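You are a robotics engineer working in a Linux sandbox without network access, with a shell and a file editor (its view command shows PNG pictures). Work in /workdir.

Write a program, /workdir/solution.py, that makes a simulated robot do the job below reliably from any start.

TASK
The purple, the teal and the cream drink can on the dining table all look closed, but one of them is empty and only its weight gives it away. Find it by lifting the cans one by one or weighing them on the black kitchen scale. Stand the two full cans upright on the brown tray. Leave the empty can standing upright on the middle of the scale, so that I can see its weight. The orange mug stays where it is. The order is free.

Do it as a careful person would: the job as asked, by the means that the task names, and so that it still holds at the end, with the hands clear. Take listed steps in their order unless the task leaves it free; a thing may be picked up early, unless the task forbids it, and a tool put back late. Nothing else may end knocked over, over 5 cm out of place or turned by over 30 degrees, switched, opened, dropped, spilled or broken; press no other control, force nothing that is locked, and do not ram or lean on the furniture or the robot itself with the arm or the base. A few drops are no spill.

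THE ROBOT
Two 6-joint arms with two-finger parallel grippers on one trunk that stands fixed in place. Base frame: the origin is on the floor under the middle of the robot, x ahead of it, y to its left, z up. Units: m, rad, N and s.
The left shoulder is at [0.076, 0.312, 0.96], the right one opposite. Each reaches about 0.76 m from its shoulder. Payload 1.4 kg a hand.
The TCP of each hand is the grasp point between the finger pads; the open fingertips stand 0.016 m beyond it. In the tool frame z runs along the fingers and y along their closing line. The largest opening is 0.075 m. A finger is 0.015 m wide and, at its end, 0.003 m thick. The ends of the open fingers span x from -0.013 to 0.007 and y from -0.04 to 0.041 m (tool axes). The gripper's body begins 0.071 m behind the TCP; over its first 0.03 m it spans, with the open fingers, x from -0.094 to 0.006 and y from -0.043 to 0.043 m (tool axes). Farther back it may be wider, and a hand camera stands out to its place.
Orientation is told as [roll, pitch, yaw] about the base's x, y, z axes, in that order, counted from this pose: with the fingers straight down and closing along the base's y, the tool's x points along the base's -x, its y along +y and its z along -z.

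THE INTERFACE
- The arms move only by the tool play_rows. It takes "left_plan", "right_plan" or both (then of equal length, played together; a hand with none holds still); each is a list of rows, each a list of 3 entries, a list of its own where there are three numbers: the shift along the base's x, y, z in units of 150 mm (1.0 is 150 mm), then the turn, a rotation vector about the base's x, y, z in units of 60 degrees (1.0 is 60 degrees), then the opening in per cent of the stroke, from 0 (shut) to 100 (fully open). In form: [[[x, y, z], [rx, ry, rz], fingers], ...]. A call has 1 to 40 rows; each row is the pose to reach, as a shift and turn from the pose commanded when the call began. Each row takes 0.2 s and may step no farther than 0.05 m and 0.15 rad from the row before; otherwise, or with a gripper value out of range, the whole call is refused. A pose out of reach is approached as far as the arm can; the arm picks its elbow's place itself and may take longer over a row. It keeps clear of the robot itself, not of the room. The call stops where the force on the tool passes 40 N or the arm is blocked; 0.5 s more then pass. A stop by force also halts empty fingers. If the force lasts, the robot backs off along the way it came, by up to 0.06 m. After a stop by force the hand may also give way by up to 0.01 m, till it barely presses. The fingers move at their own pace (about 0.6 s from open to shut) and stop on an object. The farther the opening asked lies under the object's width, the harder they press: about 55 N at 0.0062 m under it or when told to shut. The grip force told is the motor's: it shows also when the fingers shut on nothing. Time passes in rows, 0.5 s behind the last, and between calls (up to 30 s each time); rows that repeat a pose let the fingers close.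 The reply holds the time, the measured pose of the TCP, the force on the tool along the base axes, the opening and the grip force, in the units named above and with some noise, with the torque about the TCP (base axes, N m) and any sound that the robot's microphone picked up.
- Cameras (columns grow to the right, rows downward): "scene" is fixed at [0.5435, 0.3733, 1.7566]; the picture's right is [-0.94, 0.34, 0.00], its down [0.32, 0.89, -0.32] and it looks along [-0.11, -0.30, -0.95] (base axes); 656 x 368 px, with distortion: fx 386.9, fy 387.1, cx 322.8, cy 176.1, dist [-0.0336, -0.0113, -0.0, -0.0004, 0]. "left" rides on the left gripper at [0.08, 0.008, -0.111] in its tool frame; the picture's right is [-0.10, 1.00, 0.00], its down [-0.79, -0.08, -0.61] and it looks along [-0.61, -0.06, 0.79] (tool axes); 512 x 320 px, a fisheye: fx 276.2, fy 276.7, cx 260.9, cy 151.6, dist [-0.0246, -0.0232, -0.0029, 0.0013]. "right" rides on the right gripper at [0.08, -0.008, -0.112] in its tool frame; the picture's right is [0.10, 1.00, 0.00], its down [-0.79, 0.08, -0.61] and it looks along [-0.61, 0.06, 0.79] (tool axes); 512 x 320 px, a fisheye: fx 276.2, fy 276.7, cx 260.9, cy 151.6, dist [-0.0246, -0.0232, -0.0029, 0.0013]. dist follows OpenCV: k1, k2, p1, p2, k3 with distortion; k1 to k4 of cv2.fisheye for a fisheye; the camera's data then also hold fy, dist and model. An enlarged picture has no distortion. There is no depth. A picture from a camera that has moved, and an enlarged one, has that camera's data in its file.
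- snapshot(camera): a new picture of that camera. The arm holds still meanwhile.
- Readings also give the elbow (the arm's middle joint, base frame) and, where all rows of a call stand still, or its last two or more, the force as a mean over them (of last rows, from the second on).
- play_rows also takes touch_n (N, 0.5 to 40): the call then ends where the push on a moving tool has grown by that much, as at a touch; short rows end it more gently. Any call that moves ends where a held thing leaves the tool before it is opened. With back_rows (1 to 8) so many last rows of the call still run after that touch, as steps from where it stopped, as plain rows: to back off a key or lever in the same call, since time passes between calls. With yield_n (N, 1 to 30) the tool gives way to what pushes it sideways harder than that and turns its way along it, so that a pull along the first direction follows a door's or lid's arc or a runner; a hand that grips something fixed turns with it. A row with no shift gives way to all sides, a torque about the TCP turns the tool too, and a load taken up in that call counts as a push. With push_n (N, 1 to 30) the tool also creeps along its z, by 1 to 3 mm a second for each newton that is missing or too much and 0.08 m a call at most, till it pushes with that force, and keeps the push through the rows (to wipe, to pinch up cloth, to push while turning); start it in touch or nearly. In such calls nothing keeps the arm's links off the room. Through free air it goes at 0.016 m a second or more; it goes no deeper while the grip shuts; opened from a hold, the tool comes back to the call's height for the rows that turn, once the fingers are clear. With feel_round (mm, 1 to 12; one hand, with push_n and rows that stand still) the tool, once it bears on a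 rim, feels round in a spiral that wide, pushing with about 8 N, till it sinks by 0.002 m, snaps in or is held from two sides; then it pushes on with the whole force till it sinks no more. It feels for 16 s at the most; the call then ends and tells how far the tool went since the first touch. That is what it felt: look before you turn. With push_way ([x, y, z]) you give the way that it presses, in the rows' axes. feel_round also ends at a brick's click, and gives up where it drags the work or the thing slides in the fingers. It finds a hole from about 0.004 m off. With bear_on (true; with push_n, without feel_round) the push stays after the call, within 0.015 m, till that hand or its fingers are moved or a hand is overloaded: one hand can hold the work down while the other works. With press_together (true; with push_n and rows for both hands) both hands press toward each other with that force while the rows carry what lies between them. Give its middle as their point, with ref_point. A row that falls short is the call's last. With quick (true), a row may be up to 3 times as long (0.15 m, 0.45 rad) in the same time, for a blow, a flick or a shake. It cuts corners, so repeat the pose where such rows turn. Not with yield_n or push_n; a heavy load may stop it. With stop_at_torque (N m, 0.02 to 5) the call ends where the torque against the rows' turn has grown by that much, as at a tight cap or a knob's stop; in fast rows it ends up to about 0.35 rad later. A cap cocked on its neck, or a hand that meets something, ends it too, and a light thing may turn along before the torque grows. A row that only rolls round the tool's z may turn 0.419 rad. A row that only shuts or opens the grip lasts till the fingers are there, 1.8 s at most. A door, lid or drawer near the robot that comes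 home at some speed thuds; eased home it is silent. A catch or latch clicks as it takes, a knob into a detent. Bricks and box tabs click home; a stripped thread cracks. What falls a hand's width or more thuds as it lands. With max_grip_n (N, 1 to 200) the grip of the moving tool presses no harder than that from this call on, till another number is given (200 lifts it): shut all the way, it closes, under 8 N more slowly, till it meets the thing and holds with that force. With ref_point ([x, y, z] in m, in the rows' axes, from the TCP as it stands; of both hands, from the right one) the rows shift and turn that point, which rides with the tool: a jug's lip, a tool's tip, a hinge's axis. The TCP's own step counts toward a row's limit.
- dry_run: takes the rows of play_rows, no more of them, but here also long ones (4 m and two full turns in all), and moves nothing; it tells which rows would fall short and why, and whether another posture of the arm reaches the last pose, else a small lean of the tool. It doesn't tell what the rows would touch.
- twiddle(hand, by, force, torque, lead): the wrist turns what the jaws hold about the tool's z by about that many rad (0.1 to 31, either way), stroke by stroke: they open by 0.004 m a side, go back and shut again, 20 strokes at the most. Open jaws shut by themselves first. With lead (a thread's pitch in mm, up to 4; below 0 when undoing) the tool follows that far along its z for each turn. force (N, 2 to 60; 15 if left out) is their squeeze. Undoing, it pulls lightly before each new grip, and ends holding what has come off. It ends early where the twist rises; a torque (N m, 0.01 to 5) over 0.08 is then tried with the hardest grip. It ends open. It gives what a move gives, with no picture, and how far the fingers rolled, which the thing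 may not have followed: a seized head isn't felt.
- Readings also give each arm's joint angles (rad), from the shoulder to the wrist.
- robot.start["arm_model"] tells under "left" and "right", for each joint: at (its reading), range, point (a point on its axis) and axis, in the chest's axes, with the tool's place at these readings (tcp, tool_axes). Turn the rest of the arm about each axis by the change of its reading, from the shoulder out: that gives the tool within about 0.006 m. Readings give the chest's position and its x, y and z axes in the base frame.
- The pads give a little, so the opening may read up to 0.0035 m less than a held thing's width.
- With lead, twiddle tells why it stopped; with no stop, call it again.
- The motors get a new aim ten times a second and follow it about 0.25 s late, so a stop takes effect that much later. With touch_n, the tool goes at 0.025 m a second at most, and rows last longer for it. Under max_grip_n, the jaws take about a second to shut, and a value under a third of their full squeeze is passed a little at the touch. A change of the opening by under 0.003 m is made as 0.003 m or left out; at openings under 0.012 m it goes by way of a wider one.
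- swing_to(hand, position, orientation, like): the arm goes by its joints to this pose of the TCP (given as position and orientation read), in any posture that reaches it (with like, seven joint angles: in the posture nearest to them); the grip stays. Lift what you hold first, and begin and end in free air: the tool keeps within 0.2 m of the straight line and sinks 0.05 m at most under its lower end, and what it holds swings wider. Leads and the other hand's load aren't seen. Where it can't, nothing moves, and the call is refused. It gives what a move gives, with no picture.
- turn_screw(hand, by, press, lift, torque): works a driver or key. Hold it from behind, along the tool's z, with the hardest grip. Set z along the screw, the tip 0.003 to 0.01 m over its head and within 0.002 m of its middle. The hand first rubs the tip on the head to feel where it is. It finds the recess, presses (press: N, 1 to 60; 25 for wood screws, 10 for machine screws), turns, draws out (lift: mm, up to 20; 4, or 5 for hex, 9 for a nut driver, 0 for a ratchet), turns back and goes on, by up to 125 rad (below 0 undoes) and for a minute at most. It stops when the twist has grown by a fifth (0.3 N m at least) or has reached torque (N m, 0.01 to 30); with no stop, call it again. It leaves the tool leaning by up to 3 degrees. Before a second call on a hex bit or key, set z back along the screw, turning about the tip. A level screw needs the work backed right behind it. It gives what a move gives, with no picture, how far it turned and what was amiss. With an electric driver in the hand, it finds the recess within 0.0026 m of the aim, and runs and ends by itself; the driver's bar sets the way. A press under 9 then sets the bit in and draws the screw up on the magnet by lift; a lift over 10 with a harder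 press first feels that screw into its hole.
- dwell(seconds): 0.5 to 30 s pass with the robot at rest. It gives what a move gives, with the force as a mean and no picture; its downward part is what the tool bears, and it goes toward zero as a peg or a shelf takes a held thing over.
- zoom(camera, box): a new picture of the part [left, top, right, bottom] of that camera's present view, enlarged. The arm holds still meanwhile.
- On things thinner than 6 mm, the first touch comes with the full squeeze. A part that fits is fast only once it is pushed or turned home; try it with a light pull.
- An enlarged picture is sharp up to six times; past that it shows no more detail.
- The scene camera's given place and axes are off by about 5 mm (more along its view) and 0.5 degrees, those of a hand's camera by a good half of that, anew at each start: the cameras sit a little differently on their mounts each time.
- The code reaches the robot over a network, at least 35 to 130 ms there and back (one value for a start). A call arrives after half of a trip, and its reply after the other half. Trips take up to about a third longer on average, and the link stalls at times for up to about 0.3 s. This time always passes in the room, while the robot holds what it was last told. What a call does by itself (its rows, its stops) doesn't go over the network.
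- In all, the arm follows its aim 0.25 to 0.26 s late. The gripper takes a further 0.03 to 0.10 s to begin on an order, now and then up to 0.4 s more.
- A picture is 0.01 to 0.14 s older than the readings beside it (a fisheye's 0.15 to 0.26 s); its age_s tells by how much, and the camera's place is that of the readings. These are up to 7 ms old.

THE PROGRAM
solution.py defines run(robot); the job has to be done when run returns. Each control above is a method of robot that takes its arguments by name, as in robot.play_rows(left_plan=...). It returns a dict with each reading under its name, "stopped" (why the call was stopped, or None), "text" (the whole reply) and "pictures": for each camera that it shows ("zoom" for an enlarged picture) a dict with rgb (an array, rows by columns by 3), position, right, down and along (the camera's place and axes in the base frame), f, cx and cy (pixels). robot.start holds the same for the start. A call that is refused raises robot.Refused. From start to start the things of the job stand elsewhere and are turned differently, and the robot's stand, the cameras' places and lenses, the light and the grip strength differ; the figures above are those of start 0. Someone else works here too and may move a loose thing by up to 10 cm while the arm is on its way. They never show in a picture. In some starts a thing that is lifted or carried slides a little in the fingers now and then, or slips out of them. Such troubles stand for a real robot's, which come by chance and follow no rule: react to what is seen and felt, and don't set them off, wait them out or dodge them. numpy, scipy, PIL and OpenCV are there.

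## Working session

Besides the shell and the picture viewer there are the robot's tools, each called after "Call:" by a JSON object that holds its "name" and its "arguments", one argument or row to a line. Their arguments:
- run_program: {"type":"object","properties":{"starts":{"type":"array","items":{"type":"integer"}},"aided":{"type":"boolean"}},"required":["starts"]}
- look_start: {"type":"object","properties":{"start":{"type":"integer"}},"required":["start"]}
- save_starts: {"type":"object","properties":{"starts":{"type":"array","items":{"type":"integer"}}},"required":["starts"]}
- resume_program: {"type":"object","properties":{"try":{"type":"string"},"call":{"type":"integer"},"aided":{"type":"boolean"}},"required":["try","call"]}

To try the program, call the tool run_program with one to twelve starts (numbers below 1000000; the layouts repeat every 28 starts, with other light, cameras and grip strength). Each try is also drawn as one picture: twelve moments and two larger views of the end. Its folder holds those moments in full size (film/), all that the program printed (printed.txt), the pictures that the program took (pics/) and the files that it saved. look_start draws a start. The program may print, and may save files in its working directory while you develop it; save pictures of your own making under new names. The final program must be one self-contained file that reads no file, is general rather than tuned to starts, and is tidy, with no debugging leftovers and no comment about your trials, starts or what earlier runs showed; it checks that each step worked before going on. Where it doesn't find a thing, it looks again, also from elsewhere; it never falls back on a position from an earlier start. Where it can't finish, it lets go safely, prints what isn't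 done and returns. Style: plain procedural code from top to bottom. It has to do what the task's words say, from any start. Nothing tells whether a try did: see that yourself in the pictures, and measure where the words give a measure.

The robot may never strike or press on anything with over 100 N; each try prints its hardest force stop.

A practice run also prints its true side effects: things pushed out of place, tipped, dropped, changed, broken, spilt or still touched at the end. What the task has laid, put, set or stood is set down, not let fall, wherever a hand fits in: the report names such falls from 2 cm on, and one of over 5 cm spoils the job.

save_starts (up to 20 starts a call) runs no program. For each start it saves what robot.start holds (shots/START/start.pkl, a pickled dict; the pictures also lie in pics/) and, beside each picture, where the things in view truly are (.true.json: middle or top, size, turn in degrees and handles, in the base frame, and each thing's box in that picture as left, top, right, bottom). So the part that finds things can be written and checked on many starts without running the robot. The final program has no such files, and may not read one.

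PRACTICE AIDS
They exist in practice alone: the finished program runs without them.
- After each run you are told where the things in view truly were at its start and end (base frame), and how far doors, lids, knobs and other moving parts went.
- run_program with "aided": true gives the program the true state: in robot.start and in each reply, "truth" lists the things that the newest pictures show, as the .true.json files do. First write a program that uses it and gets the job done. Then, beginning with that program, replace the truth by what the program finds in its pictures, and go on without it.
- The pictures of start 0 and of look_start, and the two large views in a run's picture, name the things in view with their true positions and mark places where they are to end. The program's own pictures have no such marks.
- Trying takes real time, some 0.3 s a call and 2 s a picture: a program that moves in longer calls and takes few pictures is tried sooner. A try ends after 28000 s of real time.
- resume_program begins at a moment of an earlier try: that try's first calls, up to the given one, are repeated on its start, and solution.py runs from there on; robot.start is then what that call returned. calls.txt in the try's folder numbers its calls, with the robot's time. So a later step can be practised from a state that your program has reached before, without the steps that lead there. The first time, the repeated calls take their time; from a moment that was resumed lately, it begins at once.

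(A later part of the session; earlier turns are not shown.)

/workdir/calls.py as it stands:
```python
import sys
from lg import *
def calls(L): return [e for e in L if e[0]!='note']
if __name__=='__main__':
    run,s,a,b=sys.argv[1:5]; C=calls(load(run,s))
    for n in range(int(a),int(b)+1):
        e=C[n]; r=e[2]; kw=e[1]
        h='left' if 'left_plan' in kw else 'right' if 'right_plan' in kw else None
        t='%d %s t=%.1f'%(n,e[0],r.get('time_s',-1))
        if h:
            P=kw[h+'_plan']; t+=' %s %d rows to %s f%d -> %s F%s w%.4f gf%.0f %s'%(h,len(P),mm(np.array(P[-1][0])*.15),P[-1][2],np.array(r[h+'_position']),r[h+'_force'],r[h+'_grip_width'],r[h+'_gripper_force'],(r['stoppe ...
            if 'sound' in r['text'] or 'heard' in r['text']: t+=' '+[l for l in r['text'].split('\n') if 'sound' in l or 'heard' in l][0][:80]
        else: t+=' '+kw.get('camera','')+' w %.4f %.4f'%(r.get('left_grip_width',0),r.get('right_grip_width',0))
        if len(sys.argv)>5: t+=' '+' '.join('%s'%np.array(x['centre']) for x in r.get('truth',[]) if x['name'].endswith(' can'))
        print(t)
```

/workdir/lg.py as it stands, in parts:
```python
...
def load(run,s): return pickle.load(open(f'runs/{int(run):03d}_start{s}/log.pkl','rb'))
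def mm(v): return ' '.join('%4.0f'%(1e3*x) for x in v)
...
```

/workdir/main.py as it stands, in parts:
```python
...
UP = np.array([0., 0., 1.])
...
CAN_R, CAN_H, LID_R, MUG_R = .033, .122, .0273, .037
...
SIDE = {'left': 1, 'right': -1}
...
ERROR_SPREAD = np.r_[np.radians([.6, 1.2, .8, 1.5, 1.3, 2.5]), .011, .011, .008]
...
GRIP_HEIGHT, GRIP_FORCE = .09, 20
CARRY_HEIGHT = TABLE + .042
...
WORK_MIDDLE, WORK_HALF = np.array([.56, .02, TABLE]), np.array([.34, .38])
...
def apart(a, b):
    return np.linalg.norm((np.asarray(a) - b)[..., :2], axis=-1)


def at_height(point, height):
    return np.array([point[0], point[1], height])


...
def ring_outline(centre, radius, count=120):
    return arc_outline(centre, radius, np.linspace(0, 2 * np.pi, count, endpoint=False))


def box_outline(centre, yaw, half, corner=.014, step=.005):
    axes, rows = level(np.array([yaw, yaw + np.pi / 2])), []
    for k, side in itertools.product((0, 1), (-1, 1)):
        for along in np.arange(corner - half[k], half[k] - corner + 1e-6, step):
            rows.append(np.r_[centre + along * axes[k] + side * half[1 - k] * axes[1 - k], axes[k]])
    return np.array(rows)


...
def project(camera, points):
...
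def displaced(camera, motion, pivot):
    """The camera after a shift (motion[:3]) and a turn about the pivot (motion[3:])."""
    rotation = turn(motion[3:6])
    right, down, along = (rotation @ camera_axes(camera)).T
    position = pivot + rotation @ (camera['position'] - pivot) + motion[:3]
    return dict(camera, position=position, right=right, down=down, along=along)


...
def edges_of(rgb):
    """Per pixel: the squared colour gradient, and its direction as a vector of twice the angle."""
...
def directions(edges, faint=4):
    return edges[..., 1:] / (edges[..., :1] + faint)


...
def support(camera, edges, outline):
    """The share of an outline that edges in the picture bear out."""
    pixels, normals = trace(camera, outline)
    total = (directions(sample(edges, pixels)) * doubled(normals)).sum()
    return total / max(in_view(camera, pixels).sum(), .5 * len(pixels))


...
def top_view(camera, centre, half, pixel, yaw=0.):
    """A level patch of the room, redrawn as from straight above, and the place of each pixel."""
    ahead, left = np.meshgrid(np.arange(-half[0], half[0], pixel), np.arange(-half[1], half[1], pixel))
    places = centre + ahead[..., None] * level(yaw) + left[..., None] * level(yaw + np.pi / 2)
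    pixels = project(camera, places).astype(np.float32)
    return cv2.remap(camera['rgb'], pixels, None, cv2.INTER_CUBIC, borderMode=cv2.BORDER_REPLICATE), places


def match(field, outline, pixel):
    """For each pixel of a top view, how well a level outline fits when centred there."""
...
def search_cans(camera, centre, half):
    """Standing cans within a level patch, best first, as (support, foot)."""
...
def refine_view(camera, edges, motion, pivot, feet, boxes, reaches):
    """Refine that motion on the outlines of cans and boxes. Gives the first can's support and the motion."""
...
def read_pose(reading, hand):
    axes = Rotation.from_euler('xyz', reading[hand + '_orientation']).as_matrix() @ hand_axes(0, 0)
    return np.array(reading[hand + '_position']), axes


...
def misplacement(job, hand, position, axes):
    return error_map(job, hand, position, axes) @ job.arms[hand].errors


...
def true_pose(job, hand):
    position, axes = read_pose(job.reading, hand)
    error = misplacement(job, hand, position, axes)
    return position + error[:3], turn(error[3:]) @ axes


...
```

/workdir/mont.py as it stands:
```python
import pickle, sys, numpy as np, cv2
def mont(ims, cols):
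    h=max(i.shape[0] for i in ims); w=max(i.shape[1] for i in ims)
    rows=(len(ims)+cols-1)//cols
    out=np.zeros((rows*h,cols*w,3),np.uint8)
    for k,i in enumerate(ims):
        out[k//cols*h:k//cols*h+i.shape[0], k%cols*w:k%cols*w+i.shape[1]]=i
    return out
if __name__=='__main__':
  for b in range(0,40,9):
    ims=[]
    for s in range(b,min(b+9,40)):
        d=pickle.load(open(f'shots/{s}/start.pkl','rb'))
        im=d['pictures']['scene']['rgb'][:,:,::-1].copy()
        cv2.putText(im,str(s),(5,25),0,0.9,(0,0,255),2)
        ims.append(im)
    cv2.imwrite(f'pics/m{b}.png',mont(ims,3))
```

Call:
{"name": "run_program", "arguments": {
  "starts": [18,20,21,23,25,26,27,1,10,36,31,34],
  "aided": true
}}

```text
start 18: the program ran to its end; ended at 217 s after 154 calls; force stops 0; side effects: none; picture: runs/010_start18/film.png
truly, at the start (base frame, m): drink can middle [0.344, 0.166, 0.808], turned -116.0 degrees; amenity tray middle [0.648, 0.101, 0.758], turned 1.0 degrees; drink can middle [0.354, -0.139, 0.808], turned 90.0 degrees; empty can middle [0.373, -0.046, 0.808], turned -51.0 degrees; kitchen scale pan top [0.58, -0.131, 0.765], turned 180.0 degrees; kitchen scale tare button middle [0.525, -0.027, 0.766], slid to -0.0 (shut 0.0, open 0.002); kitchen scale middle [0.58, -0.113, 0.756], turned 180.0 degrees
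truly, at the end (base frame, m): drink can middle [0.701, 0.105, 0.813], turned -78.0 degrees; amenity tray middle [0.648, 0.101, 0.758], turned 1.0 degrees; drink can middle [0.605, 0.092, 0.813], turned 131.0 degrees; empty can middle [0.586, -0.126, 0.826], turned -13.0 degrees; kitchen scale pan top [0.58, -0.131, 0.765], turned 180.0 degrees
truly, parts that move: kitchen scale tare button slides from 0 (shut) to 2 (open) mm: -0 at the start, -0 to -0 on the way, -0 at the end
Setback: the can is not where it was seen
Done.

start 20: the program ran to its end; ended at 210 s after 154 calls; force stops 0; side effects: none; picture: runs/010_start20/film.png
truly, at the start (base frame, m): drink can middle [0.315, 0.181, 0.808], turned 143.0 degrees; amenity tray middle [0.636, 0.106, 0.758], turned -5.0 degrees; drink can middle [0.311, -0.115, 0.808], turned -139.0 degrees; empty can middle [0.387, 0.056, 0.808], turned -70.0 degrees; kitchen scale pan top [0.58, -0.131, 0.765], turned 180.0 degrees; kitchen scale tare button middle [0.525, -0.027, 0.766], slid to -0.0 (shut 0.0, open 0.002); kitchen scale middle [0.58, -0.113, 0.756], turned 180.0 degrees
truly, at the end (base frame, m): drink can middle [0.669, 0.101, 0.813], turned -178.0 degrees; amenity tray middle [0.636, 0.106, 0.758], turned -5.0 degrees; drink can middle [0.583, 0.104, 0.813], turned -114.0 degrees; empty can middle [0.587, -0.123, 0.826], turned -88.0 degrees; kitchen scale pan top [0.58, -0.131, 0.765], turned 180.0 degrees
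truly, parts that move: kitchen scale tare button slides from 0 (shut) to 2 (open) mm: -0 at the start, -0 to -0 on the way, -0 at the end
Setback: the can is not where it was seen
Done.

start 21: the program ran to its end; ended at 217 s after 150 calls; force stops 0; side effects: none; picture: runs/010_start21/film.png
truly, at the start (base frame, m): drink can middle [0.414, 0.251, 0.808], turned -17.0 degrees; amenity tray middle [0.68, 0.233, 0.758], turned -4.0 degrees; drink can middle [0.427, -0.09, 0.808], turned -82.0 degrees; empty can middle [0.315, 0.116, 0.808], turned -132.0 degrees; kitchen scale pan top [0.58, -0.081, 0.765], turned 180.0 degrees; kitchen scale tare button middle [0.525, 0.023, 0.766], slid to -0.0 (shut 0.0, open 0.002); kitchen scale middle [0.58, -0.063, 0.756], turned 180.0 degrees
truly, at the end (base frame, m): drink can middle [0.715, 0.22, 0.813], turned 14.0 degrees; amenity tray middle [0.68, 0.233, 0.758], turned -4.0 degrees; drink can middle [0.631, 0.226, 0.813], turned -42.0 degrees; empty can middle [0.585, -0.074, 0.826], turned -148.0 degrees; kitchen scale pan top [0.58, -0.081, 0.765], turned 180.0 degrees
truly, parts that move: kitchen scale tare button slides from 0 (shut) to 2 (open) mm: -0 at the start, -0 to -0 on the way, -0 at the end
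Setback: the can is not where it was seen
Done.

start 23: the program ran to its end; ended at 190 s after 134 calls; force stops 0; side effects: none; picture: runs/010_start23/film.png
truly, at the start (base frame, m): drink can middle [0.358, 0.209, 0.808], turned -157.0 degrees; amenity tray middle [0.587, 0.173, 0.758], turned -5.0 degrees; drink can middle [0.314, -0.119, 0.808], turned 142.0 degrees; empty can middle [0.44, 0.024, 0.808], turned -4.0 degrees; kitchen scale pan top [0.58, -0.081, 0.765], turned 180.0 degrees; kitchen scale tare button middle [0.525, 0.023, 0.766], slid to -0.0 (shut 0.0, open 0.002); kitchen scale middle [0.58, -0.063, 0.756], turned 180.0 degrees
truly, at the end (base frame, m): drink can middle [0.63, 0.173, 0.813], turned -132.0 degrees; amenity tray middle [0.587, 0.173, 0.758], turned -5.0 degrees; drink can middle [0.537, 0.171, 0.813], turned -174.0 degrees; empty can middle [0.586, -0.077, 0.826], turned -3.0 degrees; kitchen scale pan top [0.58, -0.081, 0.765], turned 180.0 degrees
truly, parts that move: kitchen scale tare button slides from 0 (shut) to 2 (open) mm: -0 at the start, -0 to -0 on the way, -0 at the end
Done.

start 25: the program ran to its end; ended at 198 s after 135 calls; force stops 0; side effects: none; picture: runs/010_start25/film.png
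truly, at the start (base frame, m): drink can middle [0.468, 0.111, 0.808], turned -107.0 degrees; amenity tray middle [0.665, 0.147, 0.758], turned -157.0 degrees; drink can middle [0.316, -0.121, 0.808], turned 101.0 degrees; empty can middle [0.303, 0.038, 0.808], turned 13.0 degrees; kitchen scale pan top [0.58, -0.131, 0.765], turned 180.0 degrees; kitchen scale middle [0.58, -0.113, 0.756], turned 180.0 degrees
truly, at the end (base frame, m): drink can middle [0.711, 0.163, 0.813], turned -94.0 degrees; amenity tray middle [0.665, 0.147, 0.758], turned -157.0 degrees; drink can middle [0.624, 0.13, 0.813], turned 152.0 degrees; empty can middle [0.588, -0.118, 0.826], turned -32.0 degrees; kitchen scale pan top [0.58, -0.131, 0.765], turned 180.0 degrees
truly, parts that move: kitchen scale tare button slides from 0 (shut) to 2 (open) mm: -0 at the start, -0 to -0 on the way, -0 at the end
Done.

start 26: the program ran to its end; ended at 205 s after 150 calls; force stops 0; side effects: none; picture: runs/010_start26/film.png
truly, at the start (base frame, m): drink can middle [0.41, 0.164, 0.808], turned -161.0 degrees; amenity tray middle [0.59, 0.107, 0.758], turned 180.0 degrees; drink can middle [0.428, -0.1, 0.808], turned 6.0 degrees; empty can middle [0.354, 0.03, 0.808], turned 82.0 degrees; kitchen scale pan top [0.58, -0.131, 0.765], turned 180.0 degrees; kitchen scale tare button middle [0.525, -0.027, 0.766], slid to -0.0 (shut 0.0, open 0.002); kitchen scale middle [0.58, -0.113, 0.756], turned 180.0 degrees
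truly, at the end (base frame, m): drink can middle [0.643, 0.103, 0.813], turned -127.0 degrees; amenity tray middle [0.59, 0.107, 0.758], turned 180.0 degrees; drink can middle [0.549, 0.103, 0.813], turned 34.0 degrees; empty can middle [0.582, -0.126, 0.826], turned 62.0 degrees; kitchen scale pan top [0.58, -0.131, 0.765], turned 180.0 degrees
truly, parts that move: kitchen scale tare button slides from 0 (shut) to 2 (open) mm: -0 at the start, -0 to -0 on the way, -0 at the end
Setback: the can is not where it was seen
Done.

start 27: the program ran to its end; ended at 220 s after 151 calls; force stops 0; side effects: none; picture: runs/010_start27/film.png
truly, at the start (base frame, m): drink can middle [0.455, 0.134, 0.808], turned -4.0 degrees; amenity tray middle [0.685, 0.181, 0.758], turned -168.0 degrees; drink can middle [0.373, -0.165, 0.808], turned -21.0 degrees; empty can middle [0.394, 0.049, 0.808], turned -89.0 degrees; kitchen scale pan top [0.58, -0.131, 0.765], turned 180.0 degrees; kitchen scale tare button middle [0.525, -0.027, 0.766], slid to -0.0 (shut 0.0, open 0.002); kitchen scale middle [0.58, -0.113, 0.756], turned 180.0 degrees
truly, at the end (base frame, m): drink can middle [0.71, 0.199, 0.813], turned 67.0 degrees; amenity tray middle [0.685, 0.181, 0.758], turned -168.0 degrees; drink can middle [0.647, 0.166, 0.813], turned 50.0 degrees; empty can middle [0.582, -0.119, 0.826], turned -105.0 degrees
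truly, parts that move: kitchen scale tare button slides from 0 (shut) to 2 (open) mm: -0 at the start, -0 to -0 on the way, -0 at the end
Setback: the can is not where it was seen
Done.

start 1: the program ran to its end; ended at 47 s after 273 calls; force stops 0; side effects: none; picture: runs/010_start1/film.png
truly, at the start (base frame, m): drink can middle [0.367, 0.144, 0.808], turned 137.0 degrees; amenity tray middle [0.698, 0.111, 0.758], turned -176.0 degrees; drink can middle [0.36, -0.101, 0.808], turned -168.0 degrees; empty can middle [0.395, 0.021, 0.808], turned 94.0 degrees; kitchen scale pan top [0.63, -0.181, 0.765], turned 180.0 degrees; kitchen scale tare button middle [0.575, -0.077, 0.766], slid to -0.0 (shut 0.0, open 0.002)
truly, at the end (base frame, m): drink can middle [0.367, 0.144, 0.808], turned 137.0 degrees; amenity tray middle [0.698, 0.111, 0.758], turned -176.0 degrees; drink can middle [0.36, -0.101, 0.808], turned -168.0 degrees; empty can middle [0.395, 0.021, 0.808], turned 94.0 degrees; kitchen scale pan top [0.63, -0.181, 0.765], turned 180.0 degrees
truly, parts that move: kitchen scale tare button slides from 0 (shut) to 2 (open) mm: -0 at the start, -0 to -0 on the way, -0 at the end
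Setback: only 2 standing cans were found beside the scale and the tray
Setback: only 2 standing cans were found beside the scale and the tray
Setback: only 2 standing cans were found beside the scale and the tray
Setback: only 2 standing cans were found beside the scale and the tray
Setback: only 2 standing cans were found beside the scale and the tray
Setback: only 2 standing cans were found beside the scale and the tray
Setback: only 2 standing cans were found beside the scale and the tray
Setback: only 2 standing cans were found beside the scale and the tray
Setback: only 2 standing cans were found beside the scale and the tray
Setback: only 2 standing cans were found beside the scale and the tray
Setback: only 2 standing cans were found beside the scale and the tray
Setback: only 2 standing cans were found beside the scale and the tray
Not done

start 10: the program ran to its end; ended at 193 s after 137 calls; force stops 0; side effects: none; picture: runs/010_start10/film.png
truly, at the start (base frame, m): drink can middle [0.324, 0.116, 0.808], turned 172.0 degrees; amenity tray middle [0.689, 0.103, 0.758], turned 177.0 degrees; drink can middle [0.35, -0.14, 0.808], turned 115.0 degrees; empty can middle [0.309, -0.005, 0.808], turned -168.0 degrees; kitchen scale pan top [0.58, -0.131, 0.765], turned 180.0 degrees; kitchen scale tare button middle [0.525, -0.027, 0.766], slid to -0.0 (shut 0.0, open 0.002); kitchen scale middle [0.58, -0.113, 0.756], turned 180.0 degrees
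truly, at the end (base frame, m): drink can middle [0.722, 0.126, 0.813], turned -136.0 degrees; amenity tray middle [0.689, 0.103, 0.758], turned 177.0 degrees; drink can middle [0.644, 0.104, 0.813], turned 163.0 degrees; empty can middle [0.587, -0.123, 0.826], turned 149.0 degrees; kitchen scale pan top [0.58, -0.131, 0.765], turned 180.0 degrees
truly, parts that move: kitchen scale tare button slides from 0 (shut) to 2 (open) mm: -0 at the start, -0 to -0 on the way, -0 at the end
Done.

start 36: the program ran to its end; ended at 264 s after 183 calls; force stops 0; side effects: none; picture: runs/010_start36/film.png
truly, at the start (base frame, m): drink can middle [0.337, 0.153, 0.808], turned 161.0 degrees; amenity tray middle [0.547, 0.137, 0.758], turned 1.0 degrees; drink can middle [0.352, -0.206, 0.808], turned 106.0 degrees; empty can middle [0.407, -0.071, 0.808], turned -8.0 degrees; kitchen scale pan top [0.58, -0.181, 0.765], turned 180.0 degrees; kitchen scale tare button middle [0.525, -0.077, 0.766], slid to -0.0 (shut 0.0, open 0.002); kitchen scale middle [0.58, -0.163, 0.756], turned 180.0 degrees
truly, at the end (base frame, m): drink can middle [0.592, 0.134, 0.813], turned -176.0 degrees; amenity tray middle [0.547, 0.137, 0.758], turned 1.0 degrees; drink can middle [0.5, 0.129, 0.813], turned 149.0 degrees; empty can middle [0.579, -0.175, 0.826], turned -19.0 degrees; kitchen scale pan top [0.58, -0.181, 0.765], turned 180.0 degrees
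truly, parts that move: kitchen scale tare button slides from 0 (shut) to 2 (open) mm: -0 at the start, -0 to -0 on the way, -0 at the end
Setback: the can slipped out of the fingers
Setback: the can is not where it was seen
Done.

start 31: the program ran to its end; ended at 115 s after 294 calls; force stops 0; side effects: guest can tipped; picture: runs/010_start31/film.png
truly, at the start (base frame, m): drink can middle [0.364, 0.114, 0.808], turned 86.0 degrees; amenity tray middle [0.66, 0.15, 0.758], turned -1.0 degrees; drink can middle [0.472, -0.122, 0.808], turned -109.0 degrees; empty can middle [0.413, -0.003, 0.808], turned -56.0 degrees; kitchen scale pan top [0.63, -0.131, 0.765], turned 180.0 degrees; kitchen scale tare button middle [0.575, -0.027, 0.766], slid to -0.0 (shut 0.0, open 0.002); kitchen scale middle [0.63, -0.113, 0.756], turned 180.0 degrees
truly, at the end (base frame, m): drink can middle [0.372, 0.056, 0.808], turned 87.0 degrees; amenity tray middle [0.66, 0.15, 0.758], turned -1.0 degrees; drink can middle [0.472, -0.122, 0.808], turned -109.0 degrees; empty can middle [0.433, -0.039, 0.811], turned -55.0 degrees; kitchen scale pan top [0.63, -0.131, 0.765], turned 180.0 degrees
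truly, parts that move: kitchen scale tare button slides from 0 (shut) to 2 (open) mm: -0 at the start, -0 to -0 on the way, -0 at the end
Setback: the can is not where it was seen
Setback: the can slipped out of the fingers
Setback: only 2 standing cans were found beside the scale and the tray
Setback: only 2 standing cans were found beside the scale and the tray
Setback: only 2 standing cans were found beside the scale and the tray
Setback: only 2 standing cans were found beside the scale and the tray
Setback: only 2 standing cans were found beside the scale and the tray
Setback: only 2 standing cans were found beside the scale and the tray
Setback: only 2 standing cans were found beside the scale and the tray
Setback: only 2 standing cans were found beside the scale and the tray
Setback: only 2 standing cans were found beside the scale and the tray
Setback: only 2 standing cans were found beside the scale and the tray
Not done

start 34: the program ran to its end; ended at 195 s after 135 calls; force stops 0; side effects: none; picture: runs/010_start34/film.png
truly, at the start (base frame, m): drink can middle [0.496, 0.126, 0.808], turned -140.0 degrees; amenity tray middle [0.7, 0.215, 0.758], turned 11.0 degrees; drink can middle [0.485, -0.077, 0.808], turned -140.0 degrees; empty can middle [0.381, 0.035, 0.808], turned -134.0 degrees; kitchen scale pan top [0.63, -0.081, 0.765], turned 180.0 degrees; kitchen scale tare button middle [0.575, 0.023, 0.766], slid to -0.0 (shut 0.0, open 0.002); kitchen scale middle [0.63, -0.063, 0.756], turned 180.0 degrees
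truly, at the end (base frame, m): drink can middle [0.754, 0.222, 0.813], turned -116.0 degrees; amenity tray middle [0.7, 0.215, 0.758], turned 11.0 degrees; drink can middle [0.661, 0.2, 0.813], turned -109.0 degrees; empty can middle [0.638, -0.075, 0.826], turned -138.0 degrees; kitchen scale pan top [0.63, -0.081, 0.765], turned 180.0 degrees
truly, parts that move: kitchen scale tare button slides from 0 (shut) to 2 (open) mm: -0 at the start, -0 to -0 on the way, -0 at the end
Done.
```

```bash
cd /workdir && python lg.py 10 1 can box | head -24 | cut -c1-80; python lg.py 10 31 -box -can -sighted | head -24 | cut -c1-150; python calls.py 10 31 36 46 t | cut -c1-210; python - <<'EOF'
from calls import *
from main import *
from mont import mont
C=calls(load(10,1))
print(C[0][2]['pictures']['scene']['position'])
c=[e for e in C if e[0]=='snapshot'][0][2]['pictures']['scene']
print([(round(float(s),2),f.round(3)) for s,f in search_cans(c,WORK_MIDDLE,WORK_HALF)[:8]])
C2=calls(load(10,31)); c2=[e for e in C2 if e[0]=='snapshot' and e[1]['camera']=='scene'][-1][2]['pictures']['scene']
cv2.imwrite('pics/z3.png',mont([c['rgb'][...,::-1],c2['rgb'][...,::-1]],2))
EOF
```

```text
5 box 0.87 [ 0.63  -0.158] 90 stays -1.00
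6 box 0.85 [0.7   0.116] 3 stays -1.00
7 can 0.00 0.88 [0.396 0.025 0.747]
8 can 0.00 0.79 [ 0.361 -0.096  0.747]
9 can 0.00 0.56 [0.369 0.148 0.747]
10 can 0.00 0.54 [ 0.875 -0.129  0.747]
11 can 0.00 0.40 [0.402 0.202 0.747]
12 can 0.00 0.21 [ 0.592 -0.346  0.747]
14 can 0.00 0.56 [0.369 0.148 0.747]
15 can 0.00 0.28 [0.616 0.113 0.755]
17 can 0.00 0.55 [0.369 0.148 0.747]
18 can 0.00 0.34 [0.421 0.081 0.747]
19 can 0.00 0.40 [0.403 0.199 0.747]
21 can 0.00 0.55 [0.369 0.148 0.747]
22 can 0.00 0.26 [0.551 0.273 0.747]
23 can 0.00 0.54 [ 0.875 -0.129  0.747]
24 can 0.00 0.33 [0.422 0.081 0.747]
26 can 0.00 0.55 [0.369 0.148 0.747]
27 can 0.00 0.51 [ 0.876 -0.125  0.747]
28 box 0.87 [ 0.63  -0.158] 90 stays 0.91
28 box 0.85 [0.7   0.116] 3 stays 0.93
29 can 0.00 0.87 [0.396 0.025 0.747]
30 can 0.00 0.79 [ 0.361 -0.096  0.747]
31 can 0.00 0.56 [0.369 0.148 0.747]
6 display [0.768 0.259]
9 plans left 0.755 t55 y-53 m31 | left 0.755 t50 y19 m22 | left 0.755 t45 y-26 m21
14 sight left 0.56  -13   36   13 /  6.8  -0.7   1.1
15 setback the can is not where it was seen
24 plans left 0.755 t55 y-49 m31 | left 0.755 t40 y-51 m14 | left 0.755 t45 y-26 m21
29 sight left 0.75  -15   -8   17 / -0.7  -4.0  -1.5
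30 replan 0.031 1.047 -0.863
31 carried    0   -1    0
32 sight left 0.79   -5    3   -1 / -0.5  -0.2  -0.1
34 at grip    0    0    1
37 heft left W 3.18 F[0.2, 0.9, -7.4] w 0.0655 at   -5    6   12
38 heft left W 3.83 F[2.1, -0.7, -6.0] w 0.0655 at   -1    1   34
39 spot [0.693 0.14  0.755] 0.032 [3.829]
39 route room 0.010
40 setback the can slipped out of the fingers
69 setback only 2 standing cans were found beside the scale and the tray
94 setback only 2 standing cans were found beside the scale and the tray
119 setback only 2 standing cans were found beside the scale and the tray
144 setback only 2 standing cans were found beside the scale and the tray
169 setback only 2 standing cans were found beside the scale and the tray
194 setback only 2 standing cans were found beside the scale and the tray
219 setback only 2 standing cans were found beside the scale and the tray
244 setback only 2 standing cans were found beside the scale and the tray
269 setback only 2 standing cans were found beside the scale and the tray
36 snapshot t=-1.0 left w 0.0000 0.0000 [0.368 0.058 0.808] [ 0.472 -0.122  0.808] [ 0.413 -0.003  0.808]
37 play_rows t=63.0 left 5 rows to    8   -6   38 f0 -> [0.371 0.066 0.836] F[0.2, 0.9, -7.4] w0.0655 gf17  [0.363 0.065 0.819] [ 0.472 -0.122  0.808] [ 0.413 -0.003  0.808]
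38 play_rows t=64.6 left 5 rows to    5   -7   25 f0 -> [0.377 0.06  0.857] F[2.1, -0.7, -6.0] w0.0655 gf16  [0.368 0.059 0.84 ] [ 0.472 -0.122  0.808] [ 0.413 -0.003  0.808]
39 snapshot t=-1.0 scene w 0.0000 0.0000 [0.368 0.059 0.84 ] [ 0.472 -0.122  0.808] [ 0.413 -0.003  0.808]
40 play_rows t=66.5 left 1 rows to   -4    3    4 f0 -> [0.383 0.056 0.877] F[-0.1, -0.2, -3.2] w0.0659 gf0  [0.384 0.048 0.812] [ 0.472 -0.122  0.808] [ 0.428 -0.032  0.813]
41 play_rows t=68.3 left 6 rows to    5   -3   57 f100 -> [0.393 0.05  0.941] F[1.5, -0.3, -3.9] w0.0749 gf0  [0.372 0.056 0.808] [ 0.472 -0.122  0.808] [ 0.433 -0.039  0.811]
42 play_rows t=69.6 left 4 rows to    0    0    0 f100 -> [0.393 0.05  0.941] F[0.2, 0.1, -2.8] w0.0749 gf0  [0.372 0.056 0.808] [ 0.472 -0.122  0.808] [ 0.433 -0.039  0.811]
43 play_rows t=72.0 left 9 rows to  -93   79   70 f100 -> [0.299 0.127 1.016] F[-4.4, 4.3, -4.0] w0.0749 gf0  [0.372 0.056 0.808] [ 0.472 -0.122  0.808] [ 0.433 -0.039  0.811]
44 play_rows t=76.2 left 18 rows to  -51  413    1 f100 -> [0.248 0.537 1.018] F[-0.4, -1.7, 0.3] w0.0749 gf0  [0.372 0.056 0.808] [ 0.472 -0.122  0.808] [ 0.433 -0.039  0.811]
45 snapshot t=-1.0 scene w 0.0000 0.0000 [0.372 0.056 0.808] [ 0.472 -0.122  0.808] [ 0.433 -0.039  0.811]
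46 zoom t=-1.0 scene w 0.0000 0.0000 [0.372 0.056 0.808] [ 0.472 -0.122  0.808] [ 0.433 -0.039  0.811]
[0.568 0.43  1.733]
[(0.79, array([0.396, 0.025, 0.747])), (0.72, array([ 0.361, -0.096,  0.747])), (0.7, array([0.369, 0.148, 0.747])), (0.58, array([ 0.875, -0.129,  0.747])), (0.41, array([0.402, 0.202, 0.747])), (0.35, array([ 0.592, -0.346,  0.747])), (0.34, array([ 0.305, -0.061,  0.747])), (0.32, array([ 0.579, -0.166,  0.747]))]Exception ignored on flushing sys.stdout:
BrokenPipeError: [Errno 32] Broken pipe
```

View /workdir/pics/z3.png

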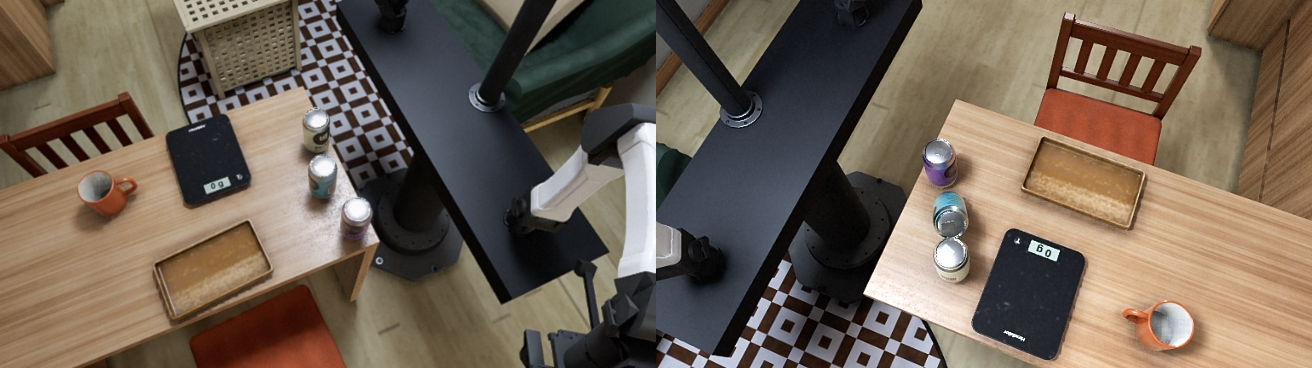

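```bash
cd /workdir && cat > zset.py <<'EOF'
from lg import *
import glob,pickle
from main import *
def shrink(cam,centre):
    gain = min(1., np.linalg.norm(centre - cam['position']) / cam['f'] / .0013)
    return dict(cam, rgb=cv2.resize(cam['rgb'], None, fx=gain, fy=gain, interpolation=cv2.INTER_AREA), f=cam['f'] * gain, cx=(cam['cx'] + .5) * gain - .5, cy=(cam['cy'] + .5) * gain - .5)
Z=[]
for d in sorted(glob.glob('runs/00[89]_*')+glob.glob('runs/01*')):
    run,s=d[5:8],d.split('start')[1]; L=load(run,s); seen=[]
    if 'truth' not in L[0][2]: continue
    for k,e in enumerate(L):
        if e[0]=='note' and e[1][0]=='can':
            foot=e[1][3]; z=L[k-1][2]
            T=[x for x in z['truth'] if x['name'].endswith(' can') and apart(x['centre'],foot)<.025]
            if any(apart(foot,f)<.02 and t==bool(T) for f,t in seen): continue
            if L[k-2][0]=='note' and L[k-2][1][0]=='sight': continue
            seen.append((foot,bool(T)))
            kind=('can' if abs(T[0]['centre'][2]-.061-foot[2])<.0035 and not (s=='31' and T[0]['centre'][2]>.809) else 'odd') if T else 'mug' if foot[0]>.78 and foot[1]<0 else 'no'
            Z.append((kind,s,foot,shrink(z['pictures']['zoom'],foot+CAN_H/2*UP)))
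pickle.dump(Z,open('zset.pkl','wb'))
EOF
python zset.py; cat > zt.py <<'EOF'
import pickle
from lg import *
from main import *
from mont import mont
Z=pickle.load(open('zset.pkl','rb')); rows=[]; ims=[]
for kind,s,foot,cam in Z:
    f=search_cans(cam,foot,(.015,.015))
    if not f:
        if kind=='can': print('missed',s,foot)
        continue
    sc,ft=f[0]; E=edges_of(cam['rgb']); top=ft+CAN_H*UP
    two=support(cam,E,np.vstack([ring_outline(top, LID_R, 82), ring_outline(top - .017 * UP, CAN_R, 82)]))
    lid4=support(cam,E,ring_outline(top,LID_R))
    field = directions(edges_of(top_view(cam, top, (.055, .055), .001)[0]), faint=40)
    rim, lid = (match(field, ring_outline(0 * UP, radius), .001).max() for radius in (MUG_R, LID_R - .0005))
    rows.append((kind,s,sc,two,lid4,lid,rim,(sc+two)/2,(sc+lid4)/2,(sc+lid)/2))
    if kind=='can' and sc<.72 or kind=='odd': ims.append(cv2.resize(cam['rgb'],None,fx=1.3,fy=1.3)[...,::-1]); print(kind,s,np.array(rows[-1][2:]))
for kind in('can','mug','no'):
    A=np.array([r[2:] for r in rows if r[0]==kind]); print(kind,len(A)); A=np.sort(A,0); print(A[:3] if kind=='can' else A[-3:])
cv2.imwrite('pics/z3.png',mont(ims,3))
EOF
python zt.py
```

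```text
missed 3 [ 0.501 -0.049  0.747]
can 1 [0.555 0.783 0.909 0.726 0.335 0.669 0.732 0.64 ]
can 27 [0.716 0.772 0.75  0.632 0.323 0.744 0.733 0.674]
missed 27 [0.637 0.162 0.755]
can 31 [0.649 0.864 0.906 0.796 0.32  0.757 0.778 0.723]
odd 31 [0.508 0.37  0.395 0.585 0.272 0.439 0.451 0.546]
can 156
[[0.555 0.765 0.75  0.499 0.221 0.669 0.732 0.622]
 [0.649 0.771 0.822 0.506 0.222 0.744 0.733 0.64 ]
 [0.716 0.772 0.823 0.557 0.223 0.757 0.778 0.671]]
mug 12
[[0.65  0.65  0.646 0.405 0.883 0.65  0.648 0.548]
 [0.651 0.651 0.647 0.445 0.914 0.651 0.649 0.548]
 [0.722 0.722 0.692 0.446 0.914 0.722 0.707 0.563]]
no 26
[[0.456 0.366 0.532 0.426 0.345 0.4   0.45  0.406]
 [0.465 0.368 0.551 0.436 0.359 0.414 0.496 0.408]
 [0.548 0.548 0.701 0.501 0.365 0.548 0.625 0.417]]
```

View /workdir/pics/z3.png

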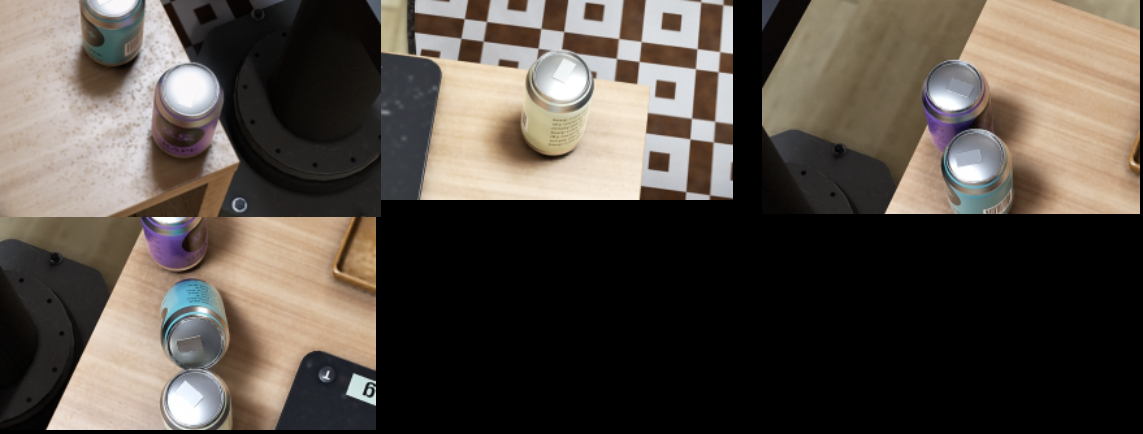

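```bash
cd /workdir && cat > plc.py <<'EOF'
import sys,glob
from calls import *
from main import *
for d in sorted(sum([glob.glob(f'runs/{int(r):03d}_*') for r in sys.argv[1:]],[])):
    s=d.split('start')[1]; L=load(d[5:8],s); o=s
    T0=[np.array(x['centre']) for x in L[0][2]['truth'] if x['name'].endswith(' can')]
    F0=[e[1][3] for e in L if e[0]=='note' and e[1][0]=='can' and e[1][2]>.55][:3]
    bias=np.mean([f-min(T0,key=lambda t:apart(t,f)) for f in F0 if min(apart(t,f) for t in T0)<.03],0)[:2]
    o+=' bias '+mm(bias)
    for k,e in enumerate(L):
        if e[0]=='note' and e[1][0]=='spot': spot=e[1][1]
        if e[0]=='note' and e[1][0]=='touch':
            h=e[1][1]; P=[x for x in L[k:] if x[0]=='play_rows'][:6]
            c=[np.array(min([t for t in x[2]['truth'] if t['name'].endswith(' can')],key=lambda t:apart(t['centre'],spot))['centre']) for x in P]
            o+=' | %s err%s rel%s wd%s'%(h[0],mm((c[-1]-spot)[:2]+bias),mm([c[0][2]-c[-1][2]]),mm([apart(c[-1],c[1])]))
    print(o)
EOF
python plc.py 10
```

```text
1 bias    1    4
10 bias   -4   -9 | l err   3   11 rel   1 wd   0 | r err   3    4 rel   0 wd   0 | l err   5   -5 rel   0 wd   0
18 bias   -1    5 | l err   5    1 rel   0 wd   0 | l err   5    1 rel   0 wd   0 | l err   4   -7 rel   1 wd   0
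20 bias    8  -14 | l err   2   -2 rel   1 wd   0 | r err   7    5 rel   0 wd   0 | l err   6   -8 rel   0 wd   0
21 bias   -3    0 | l err  -3   -4 rel   0 wd   0 | r err   6    6 rel   0 wd   0 | l err   3   -7 rel   0 wd   0
23 bias    6   -1 | l err   2    4 rel   0 wd   0 | l err   6   -0 rel   0 wd   0 | l err   5   -3 rel   0 wd   0
25 bias   12   -4 | l err   5   -4 rel   0 wd   0 | r err   8   10 rel   1 wd   0 | l err   6   -2 rel   0 wd   0
26 bias   -2   11 | l err   3   -6 rel   0 wd   0 | r err   2    5 rel   0 wd   0 | l err   5   -6 rel   0 wd   0
27 bias    8    0 | l err  11    2 rel   0 wd   0 | r err   2    5 rel   0 wd   0 | l err  18    4 rel   1 wd   0
31 bias   -9   -2
34 bias   15   -1 | l err   7   -6 rel   0 wd   0 | r err   7    0 rel   0 wd   0 | l err   7   -8 rel   0 wd   0
36 bias    3   -3 | l err   0   -1 rel   0 wd   0 | r err   0    4 rel   0 wd   0 | l err   3   -6 rel   0 wd   0
```

```bash
cd /workdir && cat > hov.py <<'EOF'
import sys,glob
from calls import *
from main import *
from mont import mont
ims=[]
for d in sorted(sum([glob.glob(f'runs/{int(r):03d}_*') for r in sys.argv[1:]],[])):
    s=d.split('start')[1]; L=load(d[5:8],s); o=s
    T0=[np.array(x['centre']) for x in L[0][2]['truth'] if x['name'].endswith(' can')]
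    F0=[e[1][3] for e in L if e[0]=='note' and e[1][0]=='can' and e[1][2]>.55][:3]
    bias=np.mean([f-min(T0,key=lambda t:apart(t,f)) for f in F0 if min(apart(t,f) for t in T0)<.03],0)[:2]
    for k,e in enumerate(L):
        if e[0]=='note' and e[1][0]=='spot': spot=e[1][1]
        if e[0]=='note' and e[1][0]=='touch':
            S=[x for x in L[:k] if x[0]=='snapshot' and x[1]['camera']=='scene'][-1][2]; cam=S['pictures']['scene']
            res=[x[1][2] for x in L[:k] if x[0]=='note' and x[1][0]=='carried'][:]
            t=np.array(min([t for t in S['truth'] if t['name'].endswith(' can')],key=lambda t:apart(t['centre'],spot))['centre'])
            f=search_cans(cam,at_height(spot,CARRY_HEIGHT),(.03,.03))
            o+=' | true%s z%s'%(mm((t-spot)[:2]+bias),mm([t[2]-.061-CARRY_HEIGHT]))+(' seen %.2f%s'%(f[0][0],mm((f[0][1]-spot)[:2])) if f else ' none')
            p=project(cam,at_height(spot,CARRY_HEIGHT+.1)).astype(int); im=cv2.getRectSubPix(cam['rgb'],(80,80),tuple(map(float,p))); ims.append(cv2.resize(im,(130,130))[...,::-1])
    print(o)
cv2.imwrite('pics/z3.png',mont(ims,9))
EOF
python hov.py 10
```

```text
1
10 | true   1    4 z  -9 seen 0.37   3    1 | true  -3    2 z   2 seen 0.31  15    7 | true   0   -4 z   7 seen 0.22  17  -16
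18 | true   1    0 z   1 seen 0.30   3    2 | true   6    2 z   4 seen 0.38  17    0 | true   1   -5 z   4 none
20 | true   1   -1 z  -2 none | true   4    5 z   6 seen 0.37 -27   23 | true   4   -6 z   4 none
21 | true  -7   -1 z  -8 none | true   2    7 z   5 seen 0.19  10    9 | true  -2   -6 z   4 seen 0.08   5  -20
23 | true  -1    4 z   3 seen 0.40  15   11 | true   5    4 z   1 none | true   4    0 z   1 none
25 | true   3   -2 z  -5 seen -0.02  -1   -1 | true   4    6 z   8 none | true   1   -4 z   3 seen 0.40   5  -15
26 | true   1   -1 z   1 seen 0.03  11  -29 | true  -2    4 z   5 seen 0.21  14    5 | true   3   -8 z   4 seen 0.22  17  -30
27 | true   8    1 z   1 seen 0.22 -28  -31 | true  -2    5 z   4 none | true  17    3 z   1 seen 0.11 -27  -25
31
34 | true   6   -6 z  -3 none | true   4    2 z   2 seen 0.22   8   12 | true   3   -9 z   4 seen 0.22  28    2
36 | true  -4   -2 z   1 seen 0.45  -2  -21 | true  -5    3 z   4 seen 0.25  -9  -26 | true  -1   -5 z   1 none
```

View /workdir/pics/z3.png

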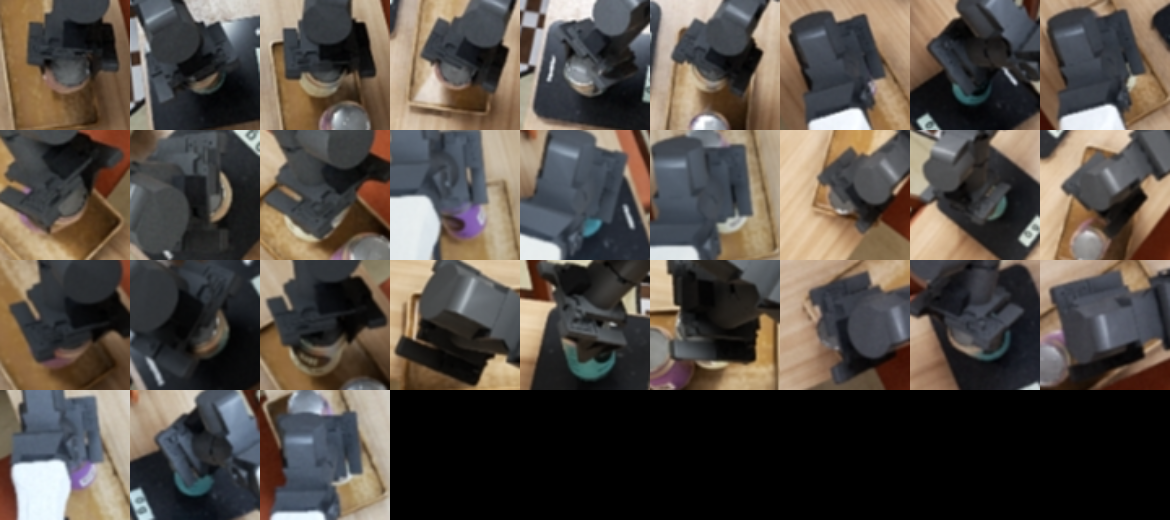

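```bash
cd /workdir && cat > hov2.py <<'EOF'
import sys,glob
from calls import *
from main import *
from mont import mont
ims=[];E0=[];E1=[]
REACH=eval(sys.argv[1])
for d in sorted(sum([glob.glob(f'runs/{int(r):03d}_*') for r in sys.argv[2:]],[])):
    s=d.split('start')[1]; L=load(d[5:8],s); o=s
    T0=[np.array(x['centre']) for x in L[0][2]['truth'] if x['name'].endswith(' can')]
    F0=[e[1][3] for e in L if e[0]=='note' and e[1][0]=='can' and e[1][2]>.55][:3]
    bias=np.mean([f-min(T0,key=lambda t:apart(t,f)) for f in F0 if min(apart(t,f) for t in T0)<.03],0)[:2]
    B=[e[1][1] for e in L if e[0]=='note' and e[1][0]=='box'][:2]
    job=Record(robot=Record(start=L[0][2]),arms={h:Record(errors=0*ERROR_SPREAD) for h in SIDE})
    for k,e in enumerate(L):
        if e[0]=='play_rows': job.reading=e[2]
        if e[0]=='snapshot' and e[1]['camera'] in SIDE: pic=(e[2],job.reading)
        if e[0]=='note' and e[1][0]=='sighted': job.arms[e[1][1]].errors=e[1][6]
        if e[0]=='note' and e[1][0]=='spot': spot=e[1][1]
        if e[0]=='note' and e[1][0]=='touch':
            h=e[1][1]; now=job.reading; S,job.reading=pic
            P=[x for x in L[k:] if x[0]=='play_rows'][3]
            cans=[np.array(t['centre']) for t in P[2]['truth'] if t['name'].endswith(' can')]
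            t=min(cans,key=lambda t:apart(t,spot)); feet=[c+np.r_[bias,-.061] for c in cans if c is not t]
            pos,ax=read_pose(job.reading,h); cam=displaced(S['pictures'][h],misplacement(job,h,pos,ax),pos)
            pivot=true_pose(job,h)[0]
            _,m=refine_view(cam,edges_of(cam['rgb']),np.zeros(6),pivot,feet,B,REACH)
            shift=m[:3]+np.cross(m[3:],-GRIP_HEIGHT*UP)
            err=(t-spot)[:2]+bias; E0.append(err); E1.append(err-shift[:2])
            o+=' | %s seen%s'%(mm(err),mm(shift))
            im=cam['rgb'][...,::-1].copy()
            for c,col in((cam,(0,0,255)),(displaced(cam,m,pivot),(0,255,0))):
                for p in project(c,np.vstack([box_outline(b.centre,b.yaw,b.half-.002) for b in B])[:,:3]): cv2.circle(im,tuple(int(v) for v in p),1,col,-1)
            if s in('27','10','25'): ims.append(cv2.resize(im,None,fx=.8,fy=.8))
            job.reading=now
    print(o)
print(np.sqrt(np.mean(np.square(E0),0))*1e3,np.sqrt(np.mean(np.square(E1),0))*1e3,np.mean(E1,0)*1e3)
cv2.imwrite('pics/z3.png',mont(ims,3))
EOF
python hov2.py "(24,20,16,12,10,8,6,5,4,3,2)" 10
```

```text
1
10 |    3   11 seen  -9   19   -4 |    3    4 seen   6    5    2 |    5   -5 seen   2   -4    6
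18 |    5    1 seen   4   11  -13 |    5    1 seen -13    2  -23 |    4   -7 seen   9   -3   -7
20 |    2   -2 seen  -2   -1   -5 |    7    5 seen  -6    1    7 |    6   -8 seen  18    2  -13
21 |   -3   -4 seen  -3   -5   -4 |    6    6 seen   4    7    0 |    3   -7 seen  18    5  -12
23 |    2    4 seen -17    8    4 |    6   -0 seen   1    2   -1 |    5   -3 seen  -2   -5   -1
25 |    5   -4 seen   8    7  -10 |    8   10 seen  -8    6    9 |    6   -2 seen   2   -2    3
26 |    3   -6 seen  -5   -3   -0 |    2    5 seen  -9   -4    6 |    5   -6 seen   8   12   -3
27 |   11    2 seen  -6   19   10 |    2    5 seen  -8    2    2 |   18    4 seen   9    1    1
31
34 |    7   -6 seen  -3    9  -21 |    7    0 seen   4    0    3 |    7   -8 seen  -5   10    1
36 |    0   -1 seen  -5   -4    3 |    0    4 seen  -8    1    5 |    3   -6 seen   5   -2   -1
[6.012 5.342] [9.622 8.123] [ 5.127 -3.867]
```

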